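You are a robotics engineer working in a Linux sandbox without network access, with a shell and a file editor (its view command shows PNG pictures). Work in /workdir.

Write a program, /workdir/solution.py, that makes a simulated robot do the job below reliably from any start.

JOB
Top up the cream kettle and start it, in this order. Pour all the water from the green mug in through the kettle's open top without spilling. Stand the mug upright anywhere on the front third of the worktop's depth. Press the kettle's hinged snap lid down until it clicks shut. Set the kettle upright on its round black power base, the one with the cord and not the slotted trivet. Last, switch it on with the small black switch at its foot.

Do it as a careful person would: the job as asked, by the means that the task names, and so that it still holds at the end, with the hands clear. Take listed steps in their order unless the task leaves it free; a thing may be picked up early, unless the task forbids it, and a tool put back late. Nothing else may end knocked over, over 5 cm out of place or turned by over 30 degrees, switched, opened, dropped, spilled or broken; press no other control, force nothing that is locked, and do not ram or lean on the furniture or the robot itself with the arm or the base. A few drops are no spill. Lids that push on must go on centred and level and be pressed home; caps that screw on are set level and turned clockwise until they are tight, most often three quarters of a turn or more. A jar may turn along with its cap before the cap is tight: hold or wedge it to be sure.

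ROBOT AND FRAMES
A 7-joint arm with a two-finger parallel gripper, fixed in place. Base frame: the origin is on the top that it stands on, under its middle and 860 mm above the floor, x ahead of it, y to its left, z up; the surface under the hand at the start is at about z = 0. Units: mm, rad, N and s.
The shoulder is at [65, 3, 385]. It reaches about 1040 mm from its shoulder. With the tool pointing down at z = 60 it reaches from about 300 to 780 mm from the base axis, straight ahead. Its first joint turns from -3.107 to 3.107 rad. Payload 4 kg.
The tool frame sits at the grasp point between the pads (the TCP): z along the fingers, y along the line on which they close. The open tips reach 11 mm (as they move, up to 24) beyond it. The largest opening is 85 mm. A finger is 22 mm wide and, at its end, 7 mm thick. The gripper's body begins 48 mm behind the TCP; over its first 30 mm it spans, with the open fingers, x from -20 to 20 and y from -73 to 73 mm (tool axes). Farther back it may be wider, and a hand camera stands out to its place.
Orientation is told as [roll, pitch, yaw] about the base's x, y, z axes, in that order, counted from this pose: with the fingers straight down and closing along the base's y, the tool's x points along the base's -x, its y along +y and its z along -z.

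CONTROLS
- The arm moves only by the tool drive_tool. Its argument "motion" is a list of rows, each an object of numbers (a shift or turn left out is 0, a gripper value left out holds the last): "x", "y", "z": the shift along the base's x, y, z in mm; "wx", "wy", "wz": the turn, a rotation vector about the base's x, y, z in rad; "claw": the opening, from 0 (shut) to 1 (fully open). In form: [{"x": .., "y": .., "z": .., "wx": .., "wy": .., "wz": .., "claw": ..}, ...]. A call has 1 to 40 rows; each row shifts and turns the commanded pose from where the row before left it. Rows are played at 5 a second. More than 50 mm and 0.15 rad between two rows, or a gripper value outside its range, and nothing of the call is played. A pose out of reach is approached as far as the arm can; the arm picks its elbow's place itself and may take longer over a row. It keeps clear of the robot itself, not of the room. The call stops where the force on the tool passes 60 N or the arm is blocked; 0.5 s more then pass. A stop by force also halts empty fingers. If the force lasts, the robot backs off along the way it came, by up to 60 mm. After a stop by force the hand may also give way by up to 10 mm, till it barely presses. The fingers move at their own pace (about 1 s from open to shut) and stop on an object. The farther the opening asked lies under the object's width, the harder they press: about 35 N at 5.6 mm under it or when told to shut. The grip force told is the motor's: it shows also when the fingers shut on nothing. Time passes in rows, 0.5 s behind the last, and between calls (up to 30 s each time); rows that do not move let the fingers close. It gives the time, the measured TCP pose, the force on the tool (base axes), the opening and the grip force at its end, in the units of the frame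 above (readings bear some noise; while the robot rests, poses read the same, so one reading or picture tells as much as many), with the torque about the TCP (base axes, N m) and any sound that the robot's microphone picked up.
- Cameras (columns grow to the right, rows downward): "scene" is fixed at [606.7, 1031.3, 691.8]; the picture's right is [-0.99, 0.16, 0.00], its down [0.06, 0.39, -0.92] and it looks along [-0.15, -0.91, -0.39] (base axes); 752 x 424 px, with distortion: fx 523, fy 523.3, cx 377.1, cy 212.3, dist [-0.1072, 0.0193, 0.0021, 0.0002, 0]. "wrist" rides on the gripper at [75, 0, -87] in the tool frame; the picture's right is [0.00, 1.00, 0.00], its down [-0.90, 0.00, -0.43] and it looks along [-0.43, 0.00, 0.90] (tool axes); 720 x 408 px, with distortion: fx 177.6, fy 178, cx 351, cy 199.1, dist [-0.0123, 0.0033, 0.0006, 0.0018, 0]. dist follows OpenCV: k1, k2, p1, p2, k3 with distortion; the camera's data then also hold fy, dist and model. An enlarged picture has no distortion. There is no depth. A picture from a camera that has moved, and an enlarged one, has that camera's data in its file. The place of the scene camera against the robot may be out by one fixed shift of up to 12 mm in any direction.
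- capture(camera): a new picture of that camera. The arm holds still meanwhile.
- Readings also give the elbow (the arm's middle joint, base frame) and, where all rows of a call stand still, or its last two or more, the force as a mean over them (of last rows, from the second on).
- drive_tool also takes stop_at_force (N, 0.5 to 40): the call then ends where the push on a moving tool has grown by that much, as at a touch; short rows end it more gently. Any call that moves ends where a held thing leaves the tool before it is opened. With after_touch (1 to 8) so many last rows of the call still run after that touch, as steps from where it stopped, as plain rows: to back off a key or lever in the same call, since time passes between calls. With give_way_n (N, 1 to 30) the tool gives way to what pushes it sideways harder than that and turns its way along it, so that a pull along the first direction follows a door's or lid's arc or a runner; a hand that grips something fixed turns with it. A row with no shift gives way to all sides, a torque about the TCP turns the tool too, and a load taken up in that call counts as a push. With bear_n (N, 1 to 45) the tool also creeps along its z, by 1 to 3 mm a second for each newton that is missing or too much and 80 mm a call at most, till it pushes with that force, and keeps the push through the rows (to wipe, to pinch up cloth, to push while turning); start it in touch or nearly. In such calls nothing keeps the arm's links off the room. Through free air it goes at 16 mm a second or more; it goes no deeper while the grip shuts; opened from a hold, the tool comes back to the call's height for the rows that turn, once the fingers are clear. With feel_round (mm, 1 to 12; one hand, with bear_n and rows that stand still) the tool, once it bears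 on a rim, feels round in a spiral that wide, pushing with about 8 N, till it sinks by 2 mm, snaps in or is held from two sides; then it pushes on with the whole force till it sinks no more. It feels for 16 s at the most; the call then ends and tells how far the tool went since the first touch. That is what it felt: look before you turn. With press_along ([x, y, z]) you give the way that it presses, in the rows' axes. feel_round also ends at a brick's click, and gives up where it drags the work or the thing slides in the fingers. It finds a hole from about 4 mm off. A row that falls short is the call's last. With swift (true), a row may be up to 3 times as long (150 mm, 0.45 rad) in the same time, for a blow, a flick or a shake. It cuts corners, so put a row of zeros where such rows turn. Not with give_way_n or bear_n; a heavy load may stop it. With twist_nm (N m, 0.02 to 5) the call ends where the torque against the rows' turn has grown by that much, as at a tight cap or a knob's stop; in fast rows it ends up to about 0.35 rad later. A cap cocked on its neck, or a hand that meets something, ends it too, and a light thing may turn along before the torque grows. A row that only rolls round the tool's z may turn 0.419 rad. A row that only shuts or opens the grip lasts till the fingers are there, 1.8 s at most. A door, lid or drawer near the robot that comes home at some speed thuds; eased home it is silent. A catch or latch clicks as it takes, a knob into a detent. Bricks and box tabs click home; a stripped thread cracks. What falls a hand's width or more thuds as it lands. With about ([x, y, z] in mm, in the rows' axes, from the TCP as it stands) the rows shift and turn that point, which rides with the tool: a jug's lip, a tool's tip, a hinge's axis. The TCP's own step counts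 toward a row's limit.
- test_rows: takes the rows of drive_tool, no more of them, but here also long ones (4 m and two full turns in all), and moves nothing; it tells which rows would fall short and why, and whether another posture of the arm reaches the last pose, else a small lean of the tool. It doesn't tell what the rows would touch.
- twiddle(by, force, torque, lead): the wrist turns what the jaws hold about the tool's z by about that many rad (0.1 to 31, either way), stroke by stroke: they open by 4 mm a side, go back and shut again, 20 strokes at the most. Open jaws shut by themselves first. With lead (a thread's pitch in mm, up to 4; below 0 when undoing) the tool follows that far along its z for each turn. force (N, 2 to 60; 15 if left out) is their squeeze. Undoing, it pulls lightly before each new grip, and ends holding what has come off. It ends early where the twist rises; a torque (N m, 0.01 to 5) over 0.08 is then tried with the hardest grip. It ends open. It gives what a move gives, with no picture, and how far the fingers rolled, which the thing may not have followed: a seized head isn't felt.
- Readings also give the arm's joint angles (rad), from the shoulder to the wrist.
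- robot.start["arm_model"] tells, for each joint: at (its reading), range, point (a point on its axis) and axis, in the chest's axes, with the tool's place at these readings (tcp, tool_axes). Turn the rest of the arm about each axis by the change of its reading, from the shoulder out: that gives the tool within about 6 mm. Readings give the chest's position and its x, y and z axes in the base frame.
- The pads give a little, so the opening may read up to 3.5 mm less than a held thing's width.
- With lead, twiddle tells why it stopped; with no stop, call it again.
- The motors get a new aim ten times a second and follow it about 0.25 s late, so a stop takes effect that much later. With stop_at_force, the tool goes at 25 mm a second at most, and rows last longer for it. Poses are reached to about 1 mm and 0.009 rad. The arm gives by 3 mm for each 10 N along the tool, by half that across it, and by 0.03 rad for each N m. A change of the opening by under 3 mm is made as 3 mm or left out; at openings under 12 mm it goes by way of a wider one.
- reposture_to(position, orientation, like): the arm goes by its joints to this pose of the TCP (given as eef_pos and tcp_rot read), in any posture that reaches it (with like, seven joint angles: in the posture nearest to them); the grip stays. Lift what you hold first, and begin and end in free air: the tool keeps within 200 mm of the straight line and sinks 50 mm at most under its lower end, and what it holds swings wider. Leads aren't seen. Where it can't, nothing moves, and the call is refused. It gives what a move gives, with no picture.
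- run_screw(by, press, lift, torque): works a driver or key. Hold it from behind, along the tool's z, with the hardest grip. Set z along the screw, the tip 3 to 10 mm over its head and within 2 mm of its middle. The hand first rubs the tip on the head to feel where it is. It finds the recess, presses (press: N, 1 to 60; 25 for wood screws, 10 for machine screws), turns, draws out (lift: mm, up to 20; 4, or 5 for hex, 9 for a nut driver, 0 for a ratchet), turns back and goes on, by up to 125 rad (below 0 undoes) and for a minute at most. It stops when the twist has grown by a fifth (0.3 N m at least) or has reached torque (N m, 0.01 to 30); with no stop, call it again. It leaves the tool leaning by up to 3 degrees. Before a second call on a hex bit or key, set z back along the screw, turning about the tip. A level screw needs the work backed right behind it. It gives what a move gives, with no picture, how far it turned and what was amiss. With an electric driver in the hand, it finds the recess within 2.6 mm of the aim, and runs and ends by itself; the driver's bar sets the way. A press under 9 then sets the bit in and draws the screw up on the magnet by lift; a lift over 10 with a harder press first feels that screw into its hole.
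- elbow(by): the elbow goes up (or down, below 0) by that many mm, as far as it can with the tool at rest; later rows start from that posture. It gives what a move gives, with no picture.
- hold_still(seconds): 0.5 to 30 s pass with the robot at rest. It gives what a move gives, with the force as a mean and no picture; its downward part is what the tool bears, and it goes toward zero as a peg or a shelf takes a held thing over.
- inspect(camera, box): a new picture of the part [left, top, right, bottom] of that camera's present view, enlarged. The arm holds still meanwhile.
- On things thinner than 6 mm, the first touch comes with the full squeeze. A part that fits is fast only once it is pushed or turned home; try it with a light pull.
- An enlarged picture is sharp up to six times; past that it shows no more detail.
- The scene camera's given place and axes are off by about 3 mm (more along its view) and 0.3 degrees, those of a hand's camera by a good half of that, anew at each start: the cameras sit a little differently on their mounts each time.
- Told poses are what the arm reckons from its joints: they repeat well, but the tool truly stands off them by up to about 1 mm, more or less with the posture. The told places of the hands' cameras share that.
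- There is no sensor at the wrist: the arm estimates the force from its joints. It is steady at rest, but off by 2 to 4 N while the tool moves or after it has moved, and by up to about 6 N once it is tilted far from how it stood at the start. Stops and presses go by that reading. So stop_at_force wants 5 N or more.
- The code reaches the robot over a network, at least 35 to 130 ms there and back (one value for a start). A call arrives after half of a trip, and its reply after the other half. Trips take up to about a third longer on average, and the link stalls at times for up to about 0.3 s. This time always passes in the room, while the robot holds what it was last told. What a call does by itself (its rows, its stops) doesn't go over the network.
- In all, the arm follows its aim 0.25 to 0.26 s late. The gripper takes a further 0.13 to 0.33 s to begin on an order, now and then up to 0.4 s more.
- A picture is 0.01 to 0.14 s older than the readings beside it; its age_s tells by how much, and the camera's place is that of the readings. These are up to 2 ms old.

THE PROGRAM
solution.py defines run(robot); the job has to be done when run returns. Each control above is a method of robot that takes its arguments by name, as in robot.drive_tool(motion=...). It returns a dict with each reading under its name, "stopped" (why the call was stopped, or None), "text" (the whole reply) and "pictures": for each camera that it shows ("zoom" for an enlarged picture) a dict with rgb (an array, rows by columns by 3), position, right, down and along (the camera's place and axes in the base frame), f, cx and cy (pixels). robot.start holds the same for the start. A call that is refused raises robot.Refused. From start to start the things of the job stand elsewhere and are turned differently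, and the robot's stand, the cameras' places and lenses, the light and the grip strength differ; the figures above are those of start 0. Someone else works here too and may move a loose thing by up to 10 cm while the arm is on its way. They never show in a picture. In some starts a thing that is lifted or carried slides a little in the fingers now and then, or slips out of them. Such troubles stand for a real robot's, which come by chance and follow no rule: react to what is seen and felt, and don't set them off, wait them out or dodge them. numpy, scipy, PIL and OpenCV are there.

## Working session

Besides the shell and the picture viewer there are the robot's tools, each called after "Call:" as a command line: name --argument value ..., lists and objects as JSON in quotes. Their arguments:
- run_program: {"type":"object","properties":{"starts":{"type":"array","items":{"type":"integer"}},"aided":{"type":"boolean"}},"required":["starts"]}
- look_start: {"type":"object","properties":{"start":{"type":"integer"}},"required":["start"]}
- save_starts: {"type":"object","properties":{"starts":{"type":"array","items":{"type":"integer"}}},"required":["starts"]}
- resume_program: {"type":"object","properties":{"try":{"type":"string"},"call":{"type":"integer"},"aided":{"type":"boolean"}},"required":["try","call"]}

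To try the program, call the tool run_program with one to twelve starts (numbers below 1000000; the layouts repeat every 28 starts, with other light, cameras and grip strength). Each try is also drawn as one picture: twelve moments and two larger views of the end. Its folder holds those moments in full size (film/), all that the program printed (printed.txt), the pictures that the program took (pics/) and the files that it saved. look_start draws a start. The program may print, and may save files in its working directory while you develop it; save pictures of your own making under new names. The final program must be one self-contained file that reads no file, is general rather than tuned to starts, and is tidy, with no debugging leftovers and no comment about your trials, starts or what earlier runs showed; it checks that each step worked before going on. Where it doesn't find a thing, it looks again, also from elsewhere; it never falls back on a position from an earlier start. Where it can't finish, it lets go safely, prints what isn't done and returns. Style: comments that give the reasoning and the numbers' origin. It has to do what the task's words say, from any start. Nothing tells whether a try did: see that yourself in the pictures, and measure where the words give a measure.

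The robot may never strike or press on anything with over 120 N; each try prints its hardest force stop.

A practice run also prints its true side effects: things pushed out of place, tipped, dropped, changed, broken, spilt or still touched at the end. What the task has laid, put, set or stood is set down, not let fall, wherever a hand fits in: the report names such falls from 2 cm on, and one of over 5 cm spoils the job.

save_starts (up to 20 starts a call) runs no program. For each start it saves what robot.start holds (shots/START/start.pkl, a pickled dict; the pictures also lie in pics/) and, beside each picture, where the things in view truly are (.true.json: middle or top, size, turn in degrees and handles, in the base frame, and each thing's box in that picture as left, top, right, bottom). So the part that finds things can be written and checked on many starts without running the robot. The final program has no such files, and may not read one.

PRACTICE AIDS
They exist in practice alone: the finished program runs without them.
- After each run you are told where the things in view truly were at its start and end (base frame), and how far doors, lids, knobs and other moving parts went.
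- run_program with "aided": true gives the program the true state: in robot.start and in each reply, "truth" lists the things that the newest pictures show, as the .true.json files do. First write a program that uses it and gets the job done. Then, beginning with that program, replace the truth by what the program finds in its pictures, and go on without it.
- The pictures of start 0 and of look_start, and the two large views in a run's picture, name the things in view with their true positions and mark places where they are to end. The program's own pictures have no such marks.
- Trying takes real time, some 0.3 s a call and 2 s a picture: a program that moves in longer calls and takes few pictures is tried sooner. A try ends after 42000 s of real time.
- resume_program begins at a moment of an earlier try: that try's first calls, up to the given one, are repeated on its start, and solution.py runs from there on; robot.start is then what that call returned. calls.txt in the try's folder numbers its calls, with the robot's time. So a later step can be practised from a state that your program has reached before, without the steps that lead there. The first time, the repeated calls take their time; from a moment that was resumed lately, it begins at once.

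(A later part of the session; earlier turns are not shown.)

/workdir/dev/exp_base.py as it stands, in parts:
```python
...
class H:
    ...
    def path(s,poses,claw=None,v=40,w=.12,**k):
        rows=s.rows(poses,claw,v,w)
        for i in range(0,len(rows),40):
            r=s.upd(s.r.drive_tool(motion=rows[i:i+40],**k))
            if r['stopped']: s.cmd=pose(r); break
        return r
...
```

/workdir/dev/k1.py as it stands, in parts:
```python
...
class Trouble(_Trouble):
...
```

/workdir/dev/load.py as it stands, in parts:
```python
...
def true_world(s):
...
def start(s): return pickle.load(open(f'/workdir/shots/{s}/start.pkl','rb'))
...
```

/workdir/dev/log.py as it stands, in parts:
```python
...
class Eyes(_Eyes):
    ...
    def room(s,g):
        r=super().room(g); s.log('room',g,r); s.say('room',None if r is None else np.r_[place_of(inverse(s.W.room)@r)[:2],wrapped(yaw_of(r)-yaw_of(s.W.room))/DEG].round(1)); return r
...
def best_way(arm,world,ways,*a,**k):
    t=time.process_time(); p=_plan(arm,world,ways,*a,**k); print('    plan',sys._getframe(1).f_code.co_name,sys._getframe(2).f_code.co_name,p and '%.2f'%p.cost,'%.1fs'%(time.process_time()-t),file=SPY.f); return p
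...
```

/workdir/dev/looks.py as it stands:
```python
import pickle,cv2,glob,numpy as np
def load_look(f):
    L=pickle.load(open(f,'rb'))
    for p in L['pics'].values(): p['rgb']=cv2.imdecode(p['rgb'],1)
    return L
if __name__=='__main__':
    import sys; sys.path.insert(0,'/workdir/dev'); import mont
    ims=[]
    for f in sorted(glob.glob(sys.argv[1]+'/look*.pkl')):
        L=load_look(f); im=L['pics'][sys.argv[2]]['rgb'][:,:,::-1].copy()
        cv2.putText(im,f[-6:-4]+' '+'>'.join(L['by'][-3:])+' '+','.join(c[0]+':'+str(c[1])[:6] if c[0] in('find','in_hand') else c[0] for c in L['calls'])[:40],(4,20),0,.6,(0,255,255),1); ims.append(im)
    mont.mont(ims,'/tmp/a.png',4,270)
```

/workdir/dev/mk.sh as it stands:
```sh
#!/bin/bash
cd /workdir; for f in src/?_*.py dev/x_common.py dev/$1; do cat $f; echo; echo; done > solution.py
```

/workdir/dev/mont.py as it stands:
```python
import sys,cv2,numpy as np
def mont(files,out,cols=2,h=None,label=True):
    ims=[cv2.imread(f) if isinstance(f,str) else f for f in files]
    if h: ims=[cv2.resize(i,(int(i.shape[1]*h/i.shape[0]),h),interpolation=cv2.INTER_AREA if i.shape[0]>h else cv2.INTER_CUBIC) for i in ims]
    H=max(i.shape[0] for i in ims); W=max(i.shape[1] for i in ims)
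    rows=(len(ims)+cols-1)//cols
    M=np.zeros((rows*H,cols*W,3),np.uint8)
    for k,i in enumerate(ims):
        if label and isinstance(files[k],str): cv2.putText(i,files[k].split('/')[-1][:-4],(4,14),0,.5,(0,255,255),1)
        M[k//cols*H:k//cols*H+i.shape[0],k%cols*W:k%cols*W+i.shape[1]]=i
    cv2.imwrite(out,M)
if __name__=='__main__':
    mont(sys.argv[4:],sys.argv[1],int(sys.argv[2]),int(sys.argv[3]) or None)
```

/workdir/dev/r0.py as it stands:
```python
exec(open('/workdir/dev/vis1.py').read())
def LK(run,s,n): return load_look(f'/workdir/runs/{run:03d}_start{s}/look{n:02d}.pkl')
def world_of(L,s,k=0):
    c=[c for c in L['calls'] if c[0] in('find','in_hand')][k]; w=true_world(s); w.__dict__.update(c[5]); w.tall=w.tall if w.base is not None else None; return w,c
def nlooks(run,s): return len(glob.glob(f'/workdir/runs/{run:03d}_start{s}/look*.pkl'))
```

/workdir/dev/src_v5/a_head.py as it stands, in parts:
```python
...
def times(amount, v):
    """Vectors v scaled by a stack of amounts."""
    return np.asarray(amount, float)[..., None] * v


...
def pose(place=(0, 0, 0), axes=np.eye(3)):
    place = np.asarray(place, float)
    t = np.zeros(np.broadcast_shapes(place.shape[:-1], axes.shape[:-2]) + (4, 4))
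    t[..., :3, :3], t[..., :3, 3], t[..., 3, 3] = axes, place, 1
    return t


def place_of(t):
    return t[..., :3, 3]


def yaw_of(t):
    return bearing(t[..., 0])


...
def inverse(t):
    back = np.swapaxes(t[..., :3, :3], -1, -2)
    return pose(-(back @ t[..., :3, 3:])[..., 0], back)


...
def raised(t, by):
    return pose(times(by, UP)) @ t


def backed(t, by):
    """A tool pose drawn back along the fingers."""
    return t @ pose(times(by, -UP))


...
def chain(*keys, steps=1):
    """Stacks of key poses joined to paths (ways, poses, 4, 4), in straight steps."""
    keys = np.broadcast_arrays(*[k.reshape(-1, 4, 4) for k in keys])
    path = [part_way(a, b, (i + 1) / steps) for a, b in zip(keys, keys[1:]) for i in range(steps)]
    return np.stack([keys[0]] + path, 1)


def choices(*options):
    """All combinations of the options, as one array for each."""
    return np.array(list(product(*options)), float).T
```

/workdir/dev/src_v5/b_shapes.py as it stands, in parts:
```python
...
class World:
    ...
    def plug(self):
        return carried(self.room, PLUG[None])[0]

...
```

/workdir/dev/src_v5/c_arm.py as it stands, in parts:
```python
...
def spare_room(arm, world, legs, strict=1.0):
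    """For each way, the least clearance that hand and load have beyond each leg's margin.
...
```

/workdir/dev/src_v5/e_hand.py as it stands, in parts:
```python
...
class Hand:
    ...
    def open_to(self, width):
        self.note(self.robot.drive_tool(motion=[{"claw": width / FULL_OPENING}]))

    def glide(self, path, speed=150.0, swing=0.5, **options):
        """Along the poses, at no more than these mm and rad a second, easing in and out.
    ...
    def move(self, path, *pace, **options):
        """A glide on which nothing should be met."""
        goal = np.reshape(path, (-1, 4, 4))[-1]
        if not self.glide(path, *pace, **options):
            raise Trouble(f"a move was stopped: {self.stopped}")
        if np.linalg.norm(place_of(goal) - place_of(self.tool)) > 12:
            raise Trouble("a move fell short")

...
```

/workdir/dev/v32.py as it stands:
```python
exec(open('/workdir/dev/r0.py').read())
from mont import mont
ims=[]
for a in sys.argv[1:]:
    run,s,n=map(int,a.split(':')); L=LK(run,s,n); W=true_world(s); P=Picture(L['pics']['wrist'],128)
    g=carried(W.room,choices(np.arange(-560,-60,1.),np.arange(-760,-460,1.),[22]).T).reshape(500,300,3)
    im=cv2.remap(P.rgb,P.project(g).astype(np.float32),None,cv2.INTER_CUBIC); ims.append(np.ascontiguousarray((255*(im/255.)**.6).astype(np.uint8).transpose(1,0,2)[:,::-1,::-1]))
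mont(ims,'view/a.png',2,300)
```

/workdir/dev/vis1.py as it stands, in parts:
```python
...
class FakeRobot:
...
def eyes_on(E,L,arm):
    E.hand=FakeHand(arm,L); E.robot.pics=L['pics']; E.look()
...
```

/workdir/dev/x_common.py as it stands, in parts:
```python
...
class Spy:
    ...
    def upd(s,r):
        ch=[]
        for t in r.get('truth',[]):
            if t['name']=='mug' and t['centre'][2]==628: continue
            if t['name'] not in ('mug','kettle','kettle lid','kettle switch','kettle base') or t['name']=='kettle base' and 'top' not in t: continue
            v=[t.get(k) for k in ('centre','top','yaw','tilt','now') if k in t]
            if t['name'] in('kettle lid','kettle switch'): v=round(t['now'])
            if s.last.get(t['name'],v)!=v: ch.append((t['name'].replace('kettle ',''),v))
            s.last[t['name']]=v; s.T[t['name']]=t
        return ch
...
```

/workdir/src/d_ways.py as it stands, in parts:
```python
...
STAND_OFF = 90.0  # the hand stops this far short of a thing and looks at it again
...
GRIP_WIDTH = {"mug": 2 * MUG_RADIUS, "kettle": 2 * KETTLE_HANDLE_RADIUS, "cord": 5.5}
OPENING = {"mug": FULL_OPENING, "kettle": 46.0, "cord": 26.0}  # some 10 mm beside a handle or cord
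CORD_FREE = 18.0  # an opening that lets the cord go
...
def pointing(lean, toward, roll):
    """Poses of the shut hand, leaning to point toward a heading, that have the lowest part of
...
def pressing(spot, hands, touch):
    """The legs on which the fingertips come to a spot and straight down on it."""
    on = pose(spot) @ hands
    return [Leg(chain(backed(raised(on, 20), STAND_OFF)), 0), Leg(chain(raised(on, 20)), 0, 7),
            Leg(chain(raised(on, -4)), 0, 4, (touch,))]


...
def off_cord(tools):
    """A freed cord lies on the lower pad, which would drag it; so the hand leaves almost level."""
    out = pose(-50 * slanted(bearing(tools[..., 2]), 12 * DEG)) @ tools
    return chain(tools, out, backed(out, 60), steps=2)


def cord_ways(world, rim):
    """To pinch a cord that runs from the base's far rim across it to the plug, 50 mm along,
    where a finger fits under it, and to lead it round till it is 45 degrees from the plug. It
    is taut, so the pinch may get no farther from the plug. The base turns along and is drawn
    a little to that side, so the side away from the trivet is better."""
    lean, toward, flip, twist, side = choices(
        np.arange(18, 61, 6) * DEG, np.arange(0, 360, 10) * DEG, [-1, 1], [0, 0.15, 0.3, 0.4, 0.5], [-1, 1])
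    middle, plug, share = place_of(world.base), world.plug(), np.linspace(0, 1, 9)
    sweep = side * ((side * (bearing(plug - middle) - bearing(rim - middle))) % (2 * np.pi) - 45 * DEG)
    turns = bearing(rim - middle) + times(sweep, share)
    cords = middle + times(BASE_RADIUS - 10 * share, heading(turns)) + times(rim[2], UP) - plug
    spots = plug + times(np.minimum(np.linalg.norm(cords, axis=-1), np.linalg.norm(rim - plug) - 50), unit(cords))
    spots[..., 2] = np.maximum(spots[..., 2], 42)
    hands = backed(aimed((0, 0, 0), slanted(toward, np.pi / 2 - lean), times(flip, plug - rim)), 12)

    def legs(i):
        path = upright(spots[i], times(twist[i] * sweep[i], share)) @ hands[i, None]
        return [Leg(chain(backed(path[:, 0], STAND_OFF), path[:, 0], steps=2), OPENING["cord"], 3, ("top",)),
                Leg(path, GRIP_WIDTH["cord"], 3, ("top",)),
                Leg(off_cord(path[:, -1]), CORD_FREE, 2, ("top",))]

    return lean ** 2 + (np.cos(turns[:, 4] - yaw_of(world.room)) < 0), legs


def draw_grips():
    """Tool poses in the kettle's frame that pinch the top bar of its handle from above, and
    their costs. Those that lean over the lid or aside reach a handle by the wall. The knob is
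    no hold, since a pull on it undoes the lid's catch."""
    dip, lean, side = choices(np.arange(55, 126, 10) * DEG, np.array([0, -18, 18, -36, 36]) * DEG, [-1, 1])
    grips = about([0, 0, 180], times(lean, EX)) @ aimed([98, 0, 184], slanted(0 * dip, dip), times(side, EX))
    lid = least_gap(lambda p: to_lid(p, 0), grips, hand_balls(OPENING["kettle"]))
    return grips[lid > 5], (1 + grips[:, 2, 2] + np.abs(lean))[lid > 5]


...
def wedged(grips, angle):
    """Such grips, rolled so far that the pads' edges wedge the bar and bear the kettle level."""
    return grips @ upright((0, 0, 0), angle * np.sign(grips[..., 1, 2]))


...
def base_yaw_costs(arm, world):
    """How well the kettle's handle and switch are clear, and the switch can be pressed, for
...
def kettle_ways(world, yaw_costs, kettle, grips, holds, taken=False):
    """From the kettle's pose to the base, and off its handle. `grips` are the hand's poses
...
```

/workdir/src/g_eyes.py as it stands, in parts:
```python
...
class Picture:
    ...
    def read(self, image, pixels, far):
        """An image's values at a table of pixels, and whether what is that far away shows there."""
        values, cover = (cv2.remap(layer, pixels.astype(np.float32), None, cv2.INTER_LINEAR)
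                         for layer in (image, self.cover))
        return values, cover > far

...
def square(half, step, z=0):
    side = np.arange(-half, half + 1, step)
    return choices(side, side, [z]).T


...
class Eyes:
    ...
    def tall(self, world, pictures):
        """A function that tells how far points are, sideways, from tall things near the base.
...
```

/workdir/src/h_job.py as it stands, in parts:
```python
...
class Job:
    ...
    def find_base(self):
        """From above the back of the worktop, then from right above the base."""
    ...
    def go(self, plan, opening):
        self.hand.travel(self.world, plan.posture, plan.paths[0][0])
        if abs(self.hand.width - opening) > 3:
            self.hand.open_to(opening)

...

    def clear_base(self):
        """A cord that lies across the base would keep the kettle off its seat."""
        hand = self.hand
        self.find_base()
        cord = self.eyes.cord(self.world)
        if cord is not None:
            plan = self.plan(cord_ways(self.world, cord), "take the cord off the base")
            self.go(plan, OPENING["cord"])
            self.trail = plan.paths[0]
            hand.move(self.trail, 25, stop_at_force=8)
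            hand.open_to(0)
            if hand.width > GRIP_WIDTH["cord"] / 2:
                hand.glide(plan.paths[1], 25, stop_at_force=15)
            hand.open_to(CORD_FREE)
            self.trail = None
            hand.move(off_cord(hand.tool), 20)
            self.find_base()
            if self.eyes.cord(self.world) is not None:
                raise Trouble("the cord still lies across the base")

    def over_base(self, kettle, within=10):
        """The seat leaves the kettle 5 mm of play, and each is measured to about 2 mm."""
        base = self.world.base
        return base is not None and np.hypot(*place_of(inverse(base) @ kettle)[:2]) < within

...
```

View /workdir/runs/052_start657/film.png

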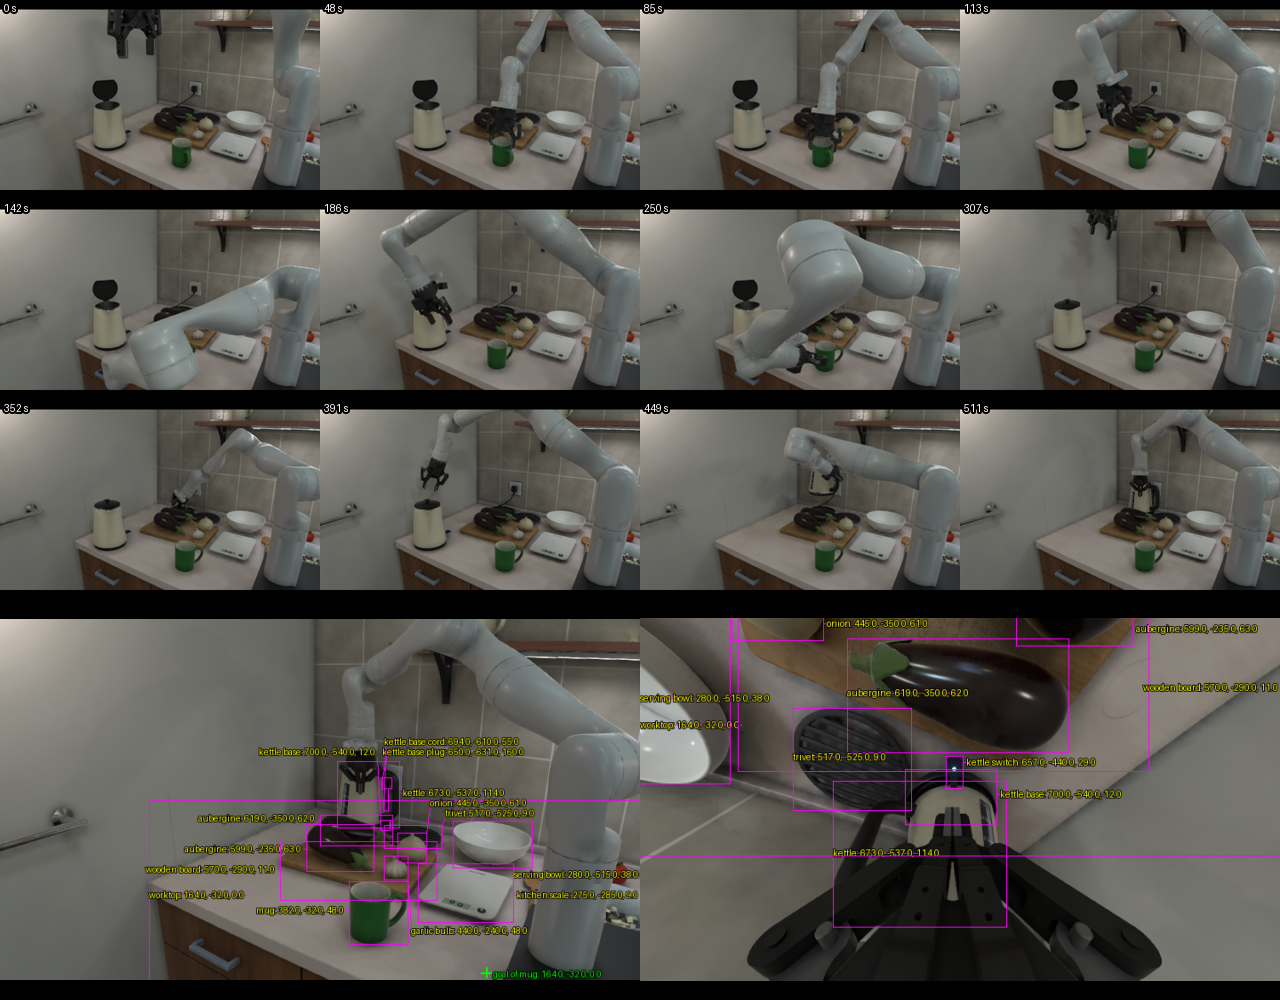

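```bash
cd /workdir && export OMP_NUM_THREADS=1 OPENBLAS_NUM_THREADS=1; cat dev/vis1.py | head -40; cat > dev/t32.py <<'E'
exec(open('/workdir/dev/r0.py').read())
s=657; arm=Arm(start(13)); W=true_world(13)
L=LK(52,s,7); E=Eyes(FakeRobot(),None); E.__dict__.update(L['state']); E.mounts=list(E.mounts); eyes_on(E,LK(52,s,6),arm); A=E.pictures[0]; eyes_on(E,L,arm)
w,c=world_of(L,s); w.base=c[4]; tall=E.tall(w,[A,E.pictures[0]])
w,c=world_of(LK(52,s,10),s); w.tall=tall; w.lid=0; b0=w.base; print(place_of(w.kettle),yaw_of(w.kettle)/DEG,place_of(w.mug),place_of(b0))
holds=wedged(WRENCH_GRIPS,28*DEG)
for dx,dy in ((0,0),(0,15),(0,25),(0,33),(-10,33),(15,33)):
    w.base=pose([dx,dy,0])@b0; yc=base_yaw_costs(arm,w); p=best_way(arm,w,kettle_ways(w,yc,w.kettle,WRENCH_GRIPS,holds),patience=40)
    print(dx,dy,(BASE_YAWS[np.isfinite(yc)]/DEG).round().astype(int).tolist(),p and (round(p.cost,2),round(yaw_of(p.paths[-1][0]@inverse(inverse(w.kettle)@p.paths[1][-1]))/DEG)))
E
python3 dev/t32.py
```

```text
exec(open('/workdir/dev/vis0.py').read())
class FakeHand:
    def __init__(s,arm,L): s.arm=arm; s.tool=L['tool']; s.q=L['q']; s.width=L['width']
def true_white(p,W):
    P=Picture(p,128); pts=carried(W.room,choices(np.arange(-640,-30,20),np.arange(-230,-20,20),[0]).T); px=P.project(pts)[None]
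    c=P.read(P.rgb,px,0)[0][0]; c=c[c.sum(1)>0]; c=c[np.argsort(c.sum(1))[len(c)//2:]]; return np.median(c,0)
def runs(pat):
    for d in sorted(glob.glob(pat)):
        s=int(d.split('start')[1]); arm=Arm(start(s%28)); W=true_world(s); fs=sorted(glob.glob(d+'/look*.pkl'))
        if not fs: continue
        L=load_look(fs[0]); white={c:true_white(L['pics'][c],W) for c in('wrist','scene')}
        yield s,arm,W,white,fs
def pics(L,arm,white):
    P=[Picture(L['pics'][c],white[c]) for c in('wrist','scene')]; B=robot_balls(FakeHand(arm,L))
    for p in P: p.hide(B)
    return P
def show(P,mesh=None,k=2,crop=True,maps=False):
    im=(np.clip(P.maps[...,[2,0,1]]*[.5,1,1],0,1)*255).astype(np.uint8) if maps else (255*(P.rgb[:,:,::-1]/255.)**.7).astype(np.uint8)
    im=cv2.resize(im,None,fx=k,fy=k,interpolation=cv2.INTER_CUBIC); m=cv2.resize(np.uint8(P.cover<FAR),None,fx=k,fy=k,interpolation=cv2.INTER_NEAREST); im[(m>cv2.erode(m,None))]=(255,200,0)
    if mesh is not None:
        o=P.outline(mesh)
        if len(o.points)>3: fr=P.read_at(P.rgb,o.points[None])[1][0]; o=Outline(o.points[fr],o.across[fr],o.colours[fr],o.length)
        if len(o.points)<3: return im
        px=(P.project(o.points)+.5)*k-.5
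        for p,c in zip(px,o.colours): cv2.circle(im,tuple(np.rint(p).astype(int)),1,[(0,255,0),(0,255,255),(255,0,255),(255,255,255)][c],-1)
        if crop: a=np.maximum(px.min(0)-30,0).astype(int); b=(px.max(0)+30).astype(int); im=im[a[1]:b[1],a[0]:b[0]]
    return im
mug_mesh=lambda:MUG_MESH
base_mesh=lambda:BASE_MESH
class FakeRobot:
    def capture(s,camera): return {'pictures':{camera:s.pics[camera]}}
    def inspect(s,camera,box): return {'pictures':{'zoom':s.pics.get('zoom',s.pics['scene'])}}
def eyes_on(E,L,arm):
    E.hand=FakeHand(arm,L); E.robot.pics=L['pics']; E.look()
def start_look(s):
    st=start(s); return dict(pics=st['pictures'],tool=pose(st['eef_pos'],Rotation.from_euler('xyz',st['tcp_rot']).as_matrix()@FINGERS_DOWN),q=np.array(st['joint angles']),width=st['grip_width'])
def room_err(W,r):
    if r is None: return None
    return np.r_[place_of(inverse(W.room)@r)[:2],wrapped(yaw_of(r)-yaw_of(W.room))/DEG].round(1)
[693.86 -20.57   0.  ] -142.15413718218014 [393.63 -17.68   0.  ] [ 698.91 -542.94    0.  ]
0 0 [] None
0 15 [] None
0 25 [] None
0 33 [] None
-10 33 [] None
15 33 [] None
```

```bash
cd /workdir && export OMP_NUM_THREADS=1 OPENBLAS_NUM_THREADS=1; cat dev/vis0.py; cat > dev/t33.py <<'E'
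exec(open('/workdir/dev/r0.py').read())
s=657; arm=Arm(start(13)); W=true_world(13)
L=LK(52,s,7); E=Eyes(FakeRobot(),None); E.__dict__.update(L['state']); E.mounts=list(E.mounts); eyes_on(E,LK(52,s,6),arm); A=E.pictures[0]; eyes_on(E,L,arm)
w,c=world_of(L,s); print(c[0],c[1]); w.base=c[4]; tall=E.tall(w,[A,E.pictures[0]])
for c in L['calls']: print(c[0],c[1],None if c[4] is None else place_of(c[4]))
g=place_of(w.base)+square(200,25,60)
print(tall(g).reshape(17,17).round().astype(int))
E
python3 dev/t33.py
```

```text
exec(open('/workdir/dev/load.py').read())
exec(open('/workdir/dev/tru.py').read())
from looks import load_look
import lib0, mont
def truths(L):
    T={n:truth_pose(L['T'],n) for n in ('mug','kettle','base')}
    for c in L['calls']:
        if c[0]=='in_hand' and c[3] is not None: T[c[1]]=c[3]
    T['lid']=L['T']['kettle lid']['now']*DEG if 'kettle lid' in L['T'] else None
    return T
def npic(p): return {k:(np.array(v,float) if isinstance(v,(list,tuple)) else v) for k,v in p.items()}
def overlay(p,meshes,box=None,k=3):
    p=npic(p); h,w=p['rgb'].shape[:2]; m=joined(*meshes); c=m.faces.mean(1)-p['position']
    ok=((m.faces-p['position'])@p['along']>.3*np.linalg.norm(m.faces-p['position'],axis=-1)).all(1)&((np.cross(m.faces[:,2]-m.faces[:,0],m.faces[:,3]-m.faces[:,1])*c).sum(1)<0)
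    px=(lib0.project(p,m.faces)+.5)*k-.5; lab=np.full((h*k,w*k),9,np.uint8)
    for i in np.argsort(-np.linalg.norm(c,axis=1)):
        if ok[i]: cv2.fillConvexPoly(lab,np.round(px[i]*16).astype(np.int32),int(m.colours[i]),shift=4)
    im=cv2.resize((255*(p['rgb'][:,:,::-1]/255.)**.6).astype(np.uint8),None,fx=k,fy=k,interpolation=cv2.INTER_CUBIC)
    e=(lab!=np.roll(lab,1,0))|(lab!=np.roll(lab,1,1)); yy,xx=np.indices(e.shape); im[e&((xx//3+yy//3)%4==0)]=(255,0,255)
    ys,xs=np.nonzero(lab<9)
    if not len(ys): return im[:50,:50]
    return im[max(ys.min()-25,0):ys.max()+25,max(xs.min()-25,0):xs.max()+25]
def tile(im,W,H):
    s=min(W/im.shape[1],H/im.shape[0]); im=cv2.resize(im,None,fx=s,fy=s,interpolation=cv2.INTER_AREA); o=np.zeros((H,W,3),np.uint8); o[:im.shape[0],:im.shape[1]]=im[:H,:W]; return o
find mug
find mug [393.63 -17.68   0.  ]
find kettle [781.68  14.77   0.  ]
find base [ 698.91 -542.94    0.  ]
[[  21   11   -9  -31  -41  -48  -61  -79  -96 -107 -113 -121 -134 -146 -160 -176 -193]
 [  27   26    6   -8  -15  -23  -43  -61  -79  -82  -89  -99 -112 -125 -140 -158 -176]
 [  22   42   26   16    8   -6  -23  -45  -54  -58  -66  -78  -90 -105 -122 -140 -160]
 [  29   52   48   40   30   10   -8  -23  -31  -35  -45  -56  -70  -87 -105 -125 -146]
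 [  45   64   71   64   45   27   10   -1   -4   -9  -21  -36  -52  -70  -90 -112 -134]
 [  64   80   95   81   63   45   32   24   20   12    1  -14  -36  -56  -78 -101 -125]
 [  85   99  116   98   81   65   54   48   45   34   21    1  -21  -46  -70  -93 -117]
 [ 103  120  134  116  100   88   78   73   67   56   34   11  -13  -38  -63  -87 -112]
 [  95  113  122  134  121  110  102   97   90   66   41   17   -7  -35  -60  -85 -110]
 [  84   89  100  114  131  133  123  100   77   56   34   11  -13  -38  -63  -87 -104]
 [  59   66   79   95  114  134  116   91   67   44   21    1  -21  -46  -57  -69  -84]
 [  34   44   60   79  100  122  113   88   63   38   13  -12  -33  -30  -34  -50  -60]
 [  10   25   44   66   89  112  115   90   66   42   19    0   -7   -5  -14  -28  -35]
 [ -11   10   33   57   82  106  121   97   75   53   35   22   17   18    6   -3  -10]
 [ -18    6   30   55   80  105  129  109   88   70   55   47   42   41   28   20   13]
 [  -2   15   37   60   84  108  132  123  105   90   78   71   67   62   52   44   38]
 [ -17    6   29   54   78  102  124  128  125  111  101   96   92   84   75   64   47]]
```

```bash
cd /workdir && export OMP_NUM_THREADS=1 OPENBLAS_NUM_THREADS=1; sed -i 's/w,c=world_of(L,s); w.base=c\[4\]/w,c=world_of(L,s,2); w.base=c[4]/' dev/t32.py; python3 dev/t32.py; python3 dev/v32.py 52:657:5 52:657:7
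```

```text
[693.86 -20.57   0.  ] -142.15413718218014 [393.63 -17.68   0.  ] [ 698.91 -542.94    0.  ]
0 0 [105, 110, 115, 120, 125, 130, 135, 140, 145, 150, 155, 160, 165, 170, 175, 180, 185, 190, 195, 200, 205, 210] (np.float64(0.83), -160)
0 15 [105, 115, 120, 125, 130, 135, 140, 145, 150, 155, 160, 165, 170, 175, 180, 185, 190, 195, 200, 205, 210, 215] (np.float64(0.54), -165)
0 25 [105, 115, 120, 125, 130, 135, 140, 145, 150, 155, 160, 165, 170, 175, 180, 185, 190, 195, 200, 205, 210, 215, 220] (np.float64(0.53), -155)
0 33 [120, 125, 130, 140, 145, 175, 180, 185, 190, 195, 200, 205, 210, 215, 220, 225, 270, 275, 280, 285] (np.float64(0.56), -160)
-10 33 [125, 130, 135, 140, 180, 185, 190, 195, 200, 205, 210, 215, 220, 225, 270, 275, 280, 285] (np.float64(0.56), -160)
15 33 [110, 115, 120, 125, 130, 135, 145, 150, 170, 175, 180, 185, 190, 195, 200, 205, 210, 215, 220, 260, 265, 270, 275, 280, 285] (np.float64(0.52), -160)
```

View /workdir/view/a.png

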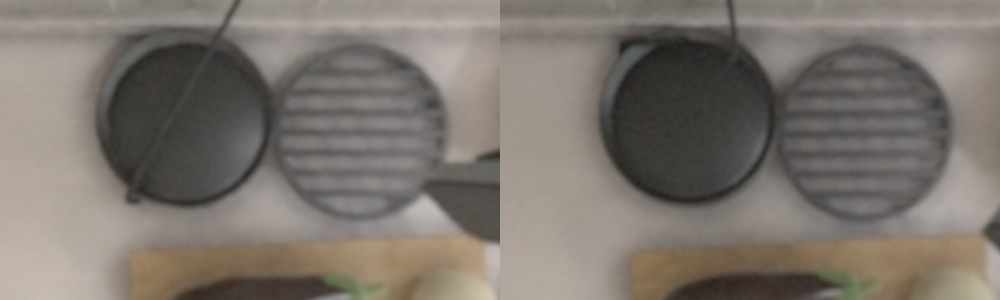

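```bash
cd /workdir && export OMP_NUM_THREADS=1 OPENBLAS_NUM_THREADS=1; cp -r src dev/src_v6; python3 - <<'E'
p='src/d_ways.py'; s=open(p).read()
s=s.replace('''def draw_grips():''','''def base_ways(world):
    """To hook the base's rim from inside and draw it 30 mm out from under its plug. That gives
    the kettle room, and brings a cord that was led to the back nearer to where it hung."""
    lean, toward, roll = choices(np.array([10, 18, 26, 34]) * DEG, np.arange(0, 360, 15) * DEG,
                                 np.array([0, 90, -90, 180]) * DEG)
    hands, front = pointing(lean, toward, roll), world.room[:3, 1]
    inside = place_of(world.base) + (BASE_RADIUS - 35) * front + BASE_SEAT * UP

    def legs(i):
        out = pose(inside + 50 * front + 10 * UP) @ hands[i]
        return pressing(inside, hands[i], "clutter") + [Leg(chain(out, backed(out, STAND_OFF), steps=2), 0, 3)]

    return lean ** 2 + 0.1 * np.abs(roll) + np.maximum(-hands[:, :3, 2] @ front, 0), legs


def draw_grips():''')
open(p,'w').write(s)
E
cat > dev/t34.py <<'E'
exec(open('/workdir/dev/r0.py').read())
s=657; arm=Arm(start(13)); W=true_world(13)
L=LK(52,s,7); E=Eyes(FakeRobot(),None); E.__dict__.update(L['state']); E.mounts=list(E.mounts); eyes_on(E,LK(52,s,6),arm); A=E.pictures[0]; eyes_on(E,L,arm)
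w,c=world_of(L,s,2); w.base=c[4]; w.tall=E.tall(w,[A,E.pictures[0]]); w.lid=0
print(w.tall(place_of(w.base)+square(150,25,60)).reshape(13,13).round().astype(int))
print(W.tall(place_of(w.base)+square(150,25,60)).reshape(13,13).round().astype(int))
for k in range(3):
  p=best_way(arm,w,base_ways(w),patience=40)
  print(p and (p.cost,hp(p.paths[1][0]),p.paths[1][0][:3,0],place_of(p.paths[1][0])))
cost,legs=base_ways(w); r=spare_room(arm,w,legs(np.arange(len(cost))))
for i in np.argsort(-r)[:10]: t=legs([i])[1].path[0,0]; print(r[i].round(1),hp(t),t[:3,0].round(2),cost[i].round(2))
E
python3 dev/t34.py
```

```text
[[118 135 150 162 159 148 140 119  94  69  44  19  -5]
 [135 153 170 184 181 169 144 119  94  69  44  20  -5]
 [150 170 189 205 196 172 147 122  98  74  51  29   9]
 [162 184 200 214 201 177 153 130 106  81  56  31   7]
 [152 165 179 194 208 183 159 134 110  85  62  37  12]
 [131 144 160 174 190 188 164 140 115  91  67  43  18]
 [109 125 139 154 170 185 168 143 118  94  69  44  20]
 [ 89 104 119 135 150 165 171 147 123  99  75  50  26]
 [ 70  84 100 115 130 146 161 153 129 105  81  58  37]
 [ 49  65  80  95 110 126 141 157 137 114  92  72  54]
 [ 30  45  60  75  90 106 121 137 148 127 107  89  75]
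 [ 10  25  41  55  71  86 102 117 132 142 125 109  97]
 [-10   6  21  36  51  67  82  97 113 128 143 131 118]]
[[114 131 146 159 170 158 133 108  84  59  34  10 -15]
 [130 149 166 181 186 161 137 113  88  64  40  16  -9]
 [145 165 184 201 187 162 137 112  87  63  38  14  -9]
 [157 179 200 211 186 161 136 111  86  61  36  11 -14]
 [166 190 213 213 188 163 138 114  89  64  39  14 -10]
 [172 197 221 216 191 166 142 117  92  67  42  17  -7]
 [174 199 224 219 194 169 145 120  95  70  45  21  -4]
 [172 197 221 222 197 173 148 123  99  75  51  28   7]
 [166 190 213 226 202 178 154 130 107  84  62  43  26]
 [157 179 200 220 209 186 163 140 118  97  78  61  47]
 [145 165 184 201 215 196 174 153 132 113  96  81  70]
 [130 149 166 181 193 201 187 167 148 131 116 103  94]
 [114 131 146 160 170 177 180 179 166 151 137 126 118]]
(np.float64(0.35802711713412794), (-45, 72), array([ 0.67, -0.67,  0.31]), array([ 700.6 , -489.65,   63.16]))
(np.float64(0.35802711713412794), (-45, 72), array([ 0.67, -0.67,  0.31]), array([ 700.6 , -489.65,   63.16]))
(np.float64(0.35802711713412794), (-45, 72), array([ 0.67, -0.67,  0.31]), array([ 700.6 , -489.65,   63.16]))
7.0 (15, 56) [0.8  0.21 0.56] 0.35
7.0 (15, 56) [-0.8  -0.21 -0.56] 0.67
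6.9 (15, 64) [-0.87 -0.23 -0.44] 0.52
6.9 (15, 64) [0.87 0.23 0.44] 0.21
6.9 (0, 64) [0.9  0.   0.44] 0.21
6.9 (0, 64) [-0.9  -0.   -0.44] 0.52
6.7 (-60, 72) [ 0.48 -0.82  0.31] 0.36
6.7 (-45, 72) [ 0.67 -0.67  0.31] 0.32
6.7 (-30, 72) [ 0.82 -0.48  0.31] 0.25
6.7 (-15, 72) [ 0.92 -0.25  0.31] 0.18
```

```bash
cd /workdir && export OMP_NUM_THREADS=1 OPENBLAS_NUM_THREADS=1; python3 - <<'E'
p='src/d_ways.py'; s=open(p).read()
a=s.index('def base_ways'); b=s.index('def draw_grips')
s=s[:a]+'''def base_ways(world):
    """To hook the base's rim from inside, 2 mm over its seat, and draw it 30 mm to the front.
    That gives the kettle room, and brings a cord that was led to the back nearer to where it hung."""
    lean, toward, roll = choices(np.array([10, 18, 26]) * DEG, np.arange(0, 360, 15) * DEG,
                                 np.array([0, 90, -90, 180]) * DEG)
    hands, front = pointing(lean, toward, roll), world.room[:3, 1]
    inside, out = place_of(world.base) + times([55, 104], front) + (BASE_SEAT + 2) * UP

    def legs(i):
        start, end = pose(inside) @ hands[i], pose(out) @ hands[i]
        return [Leg(chain(backed(start, STAND_OFF), raised(start, 15)), 0, 7),
                Leg(chain(start, end), 0, 0, ("clutter",)),
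                Leg(chain(raised(end, 15), backed(end, STAND_OFF)), 0, 7)]

    return lean ** 2 + 0.1 * np.abs(roll) + np.abs(hands[:, :3, 2] @ front), legs


'''+s[b:]
s=s.replace("till it is 45 degrees from the plug","till it is 60 degrees from the plug").replace("% (2 * np.pi) - 45 * DEG)","% (2 * np.pi) - 60 * DEG)")
open(p,'w').write(s)
p='src/h_job.py'; s=open(p).read()
a=s.index('    def clear_base'); b=s.index('    def over_base')
s=s[:a]+'''    def lead_cord(self, cord):
        hand, plan = self.hand, self.plan(cord_ways(self.world, cord), "take the cord off the base")
        self.go(plan, OPENING["cord"])
        self.trail = plan.paths[0]
        hand.move(self.trail, 25, stop_at_force=8)
        hand.open_to(0)
        if hand.width > GRIP_WIDTH["cord"] / 2:
            hand.glide(plan.paths[1], 25, stop_at_force=15)
        hand.open_to(CORD_FREE)
        self.trail = None
        hand.move(off_cord(hand.tool), 20)

    def draw_base(self):
        hand, plan = self.hand, self.plan(base_ways(self.world), "draw the base forward")
        self.go(plan, 0)
        hand.move(plan.paths[0], 80)
        hand.glide(plan.paths[1], 12, stop_at_force=10)
        hand.move([raised(hand.tool, 15), plan.paths[2][-1]], 60)

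    def clear_base(self):
        """A cord that lies across the base would keep the kettle off its seat."""
        self.find_base()
        cord = self.eyes.cord(self.world)
        if cord is not None:
            self.lead_cord(cord)
            self.find_base()
            if self.eyes.cord(self.world) is not None:
                raise Trouble("the cord still lies across the base")
            self.draw_base()
            self.find_base()

'''+s[b:]
open(p,'w').write(s)
p='dev/x_common.py'; s=open(p).read()
s=s.replace("'kettle switch','kettle base') or","'kettle switch','kettle base','kettle base cord','trivet','wooden board') or")
open(p,'w').write(s)
E
python3 dev/t34.py | tail -13; dev/mk.sh k1.py; python3 -c "import ast;ast.parse(open('solution.py').read())"
```

```text
(np.float64(0.2511521406125481), (-30, 72), array([ 0.82, -0.48,  0.31]), array([ 700.88, -488.8 ,   45.16]))
(np.float64(0.2511521406125481), (-30, 72), array([ 0.82, -0.48,  0.31]), array([ 700.88, -488.8 ,   45.16]))
(np.float64(0.2511521406125481), (-30, 72), array([ 0.82, -0.48,  0.31]), array([ 700.88, -488.8 ,   45.16]))
9.9 (15, 64) [-0.87 -0.23 -0.44] 0.64
9.9 (15, 64) [0.87 0.23 0.44] 0.32
9.7 (-45, 72) [ 0.67 -0.67  0.31] 0.32
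9.7 (-60, 72) [ 0.48 -0.82  0.31] 0.36
9.7 (-30, 72) [ 0.82 -0.48  0.31] 0.25
9.7 (-15, 72) [ 0.92 -0.25  0.31] 0.18
9.7 (-15, 72) [-0.92  0.25 -0.31] 0.49
9.5 (15, 64) [-0.26  0.97  0.  ] 0.48
9.5 (-15, 64) [-0.26 -0.97  0.  ] 0.47
9.5 (0, 64) [ 0. -1.  0.] 0.37
```

Call:
resume_program --try "042_start657" --call 152 --aided true

```text
start 657: the program ran to its end; ended at 935 s after 295 calls; force stops 0; side effects: kettle base was pushed out of place; picture: runs/054_start657/film.png
truly, at the start (base frame, mm): mug middle [404.0, -25.0, 48.0], turned 145.0 degrees; kettle middle [808.0, -6.0, 98.0], turned -36.0 degrees; worktop top [164.0, -32.0, 0.0], turned 180.0 degrees; kettle lid middle [826.0, -18.0, 256.0], turned to 81.9 degrees (shut 0.0, open 82.0); kettle base top [699.0, -537.0, 17.0], turned 10.0 degrees; kettle switch middle [771.0, -98.0, 22.0], turned to -0.0 degrees (shut 0.0, open 14.0)
truly, at the end (base frame, mm): mug middle [382.0, -32.0, 48.0], turned -135.0 degrees; kettle middle [685.0, -517.0, 118.0], turned -162.0 degrees; worktop top [164.0, -32.0, 0.0], turned 180.0 degrees; kettle lid middle [713.0, -514.0, 219.0], turned to -0.0 degrees (shut 0.0, open 82.0); kettle switch middle [630.0, -429.0, 48.0], turned to 0.0 degrees (shut 0.0, open 14.0); trivet middle [520.0, -525.0, 9.0], turned 180.0 degrees; kettle base plug middle [650.0, -631.0, 160.0], turned 180.0 degrees; aubergine middle [619.0, -350.0, 62.0], turned -168.0 degrees; onion middle [445.0, -350.0, 61.0], turned 180.0 degrees; kettle base cord middle [726.0, -584.0, 64.0]; kettle base middle [718.0, -524.0, 12.0], turned -88.0 degrees; wooden board middle [570.0, -290.0, 11.0], turned -177.0 degrees; aubergine middle [599.0, -235.0,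 63.0], turned 172.0 degrees; garlic bulb middle [440.0, -240.0, 48.0], turned 180.0 degrees; serving bowl middle [280.0, -515.0, 38.0], turned 180.0 degrees; kitchen scale middle [275.0, -285.0, 9.0], turned 180.0 degrees
truly, parts that move: kettle lid turns from 0 (shut) to 82 (open) degrees: 81.9 at the start, -0 to 81.9 on the way, -0 at the end; kettle switch turns from 0 (shut) to 14 (open) degrees: -0 at the start, -0 to 14 on the way, 0 at the end; kitchen scale tare button slides from 0 (shut) to 2 (open) mm: -0 at the start, -0 to -0 on the way, -0 at the end; top wide drawer slides from 0 (shut) to 380 (open) mm: 0 at the start, 0 to 0 on the way, 0 at the end
Trying to set the kettle on its base: a move fell short.
Trying to switch it on: the kettle has been moved.
Trying to switch it on: the switch did not stay down.
Trying to switch it on: the kettle is not seen standing anywhere.
Trying to switch it on: the kettle is not seen standing anywhere.
Trying to switch it on: the kettle is not seen standing anywhere.
Trying to switch it on: the kettle is not seen standing anywhere.
Trying to switch it on: the kettle is not seen standing anywhere.
Trying to switch it on: the kettle is not seen standing anywhere.
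Trying to switch it on: the kettle is not seen standing anywhere.
Trying to switch it on: the kettle has been moved.
Not done: switch it on
calls 295 real 954 cpu 175
```

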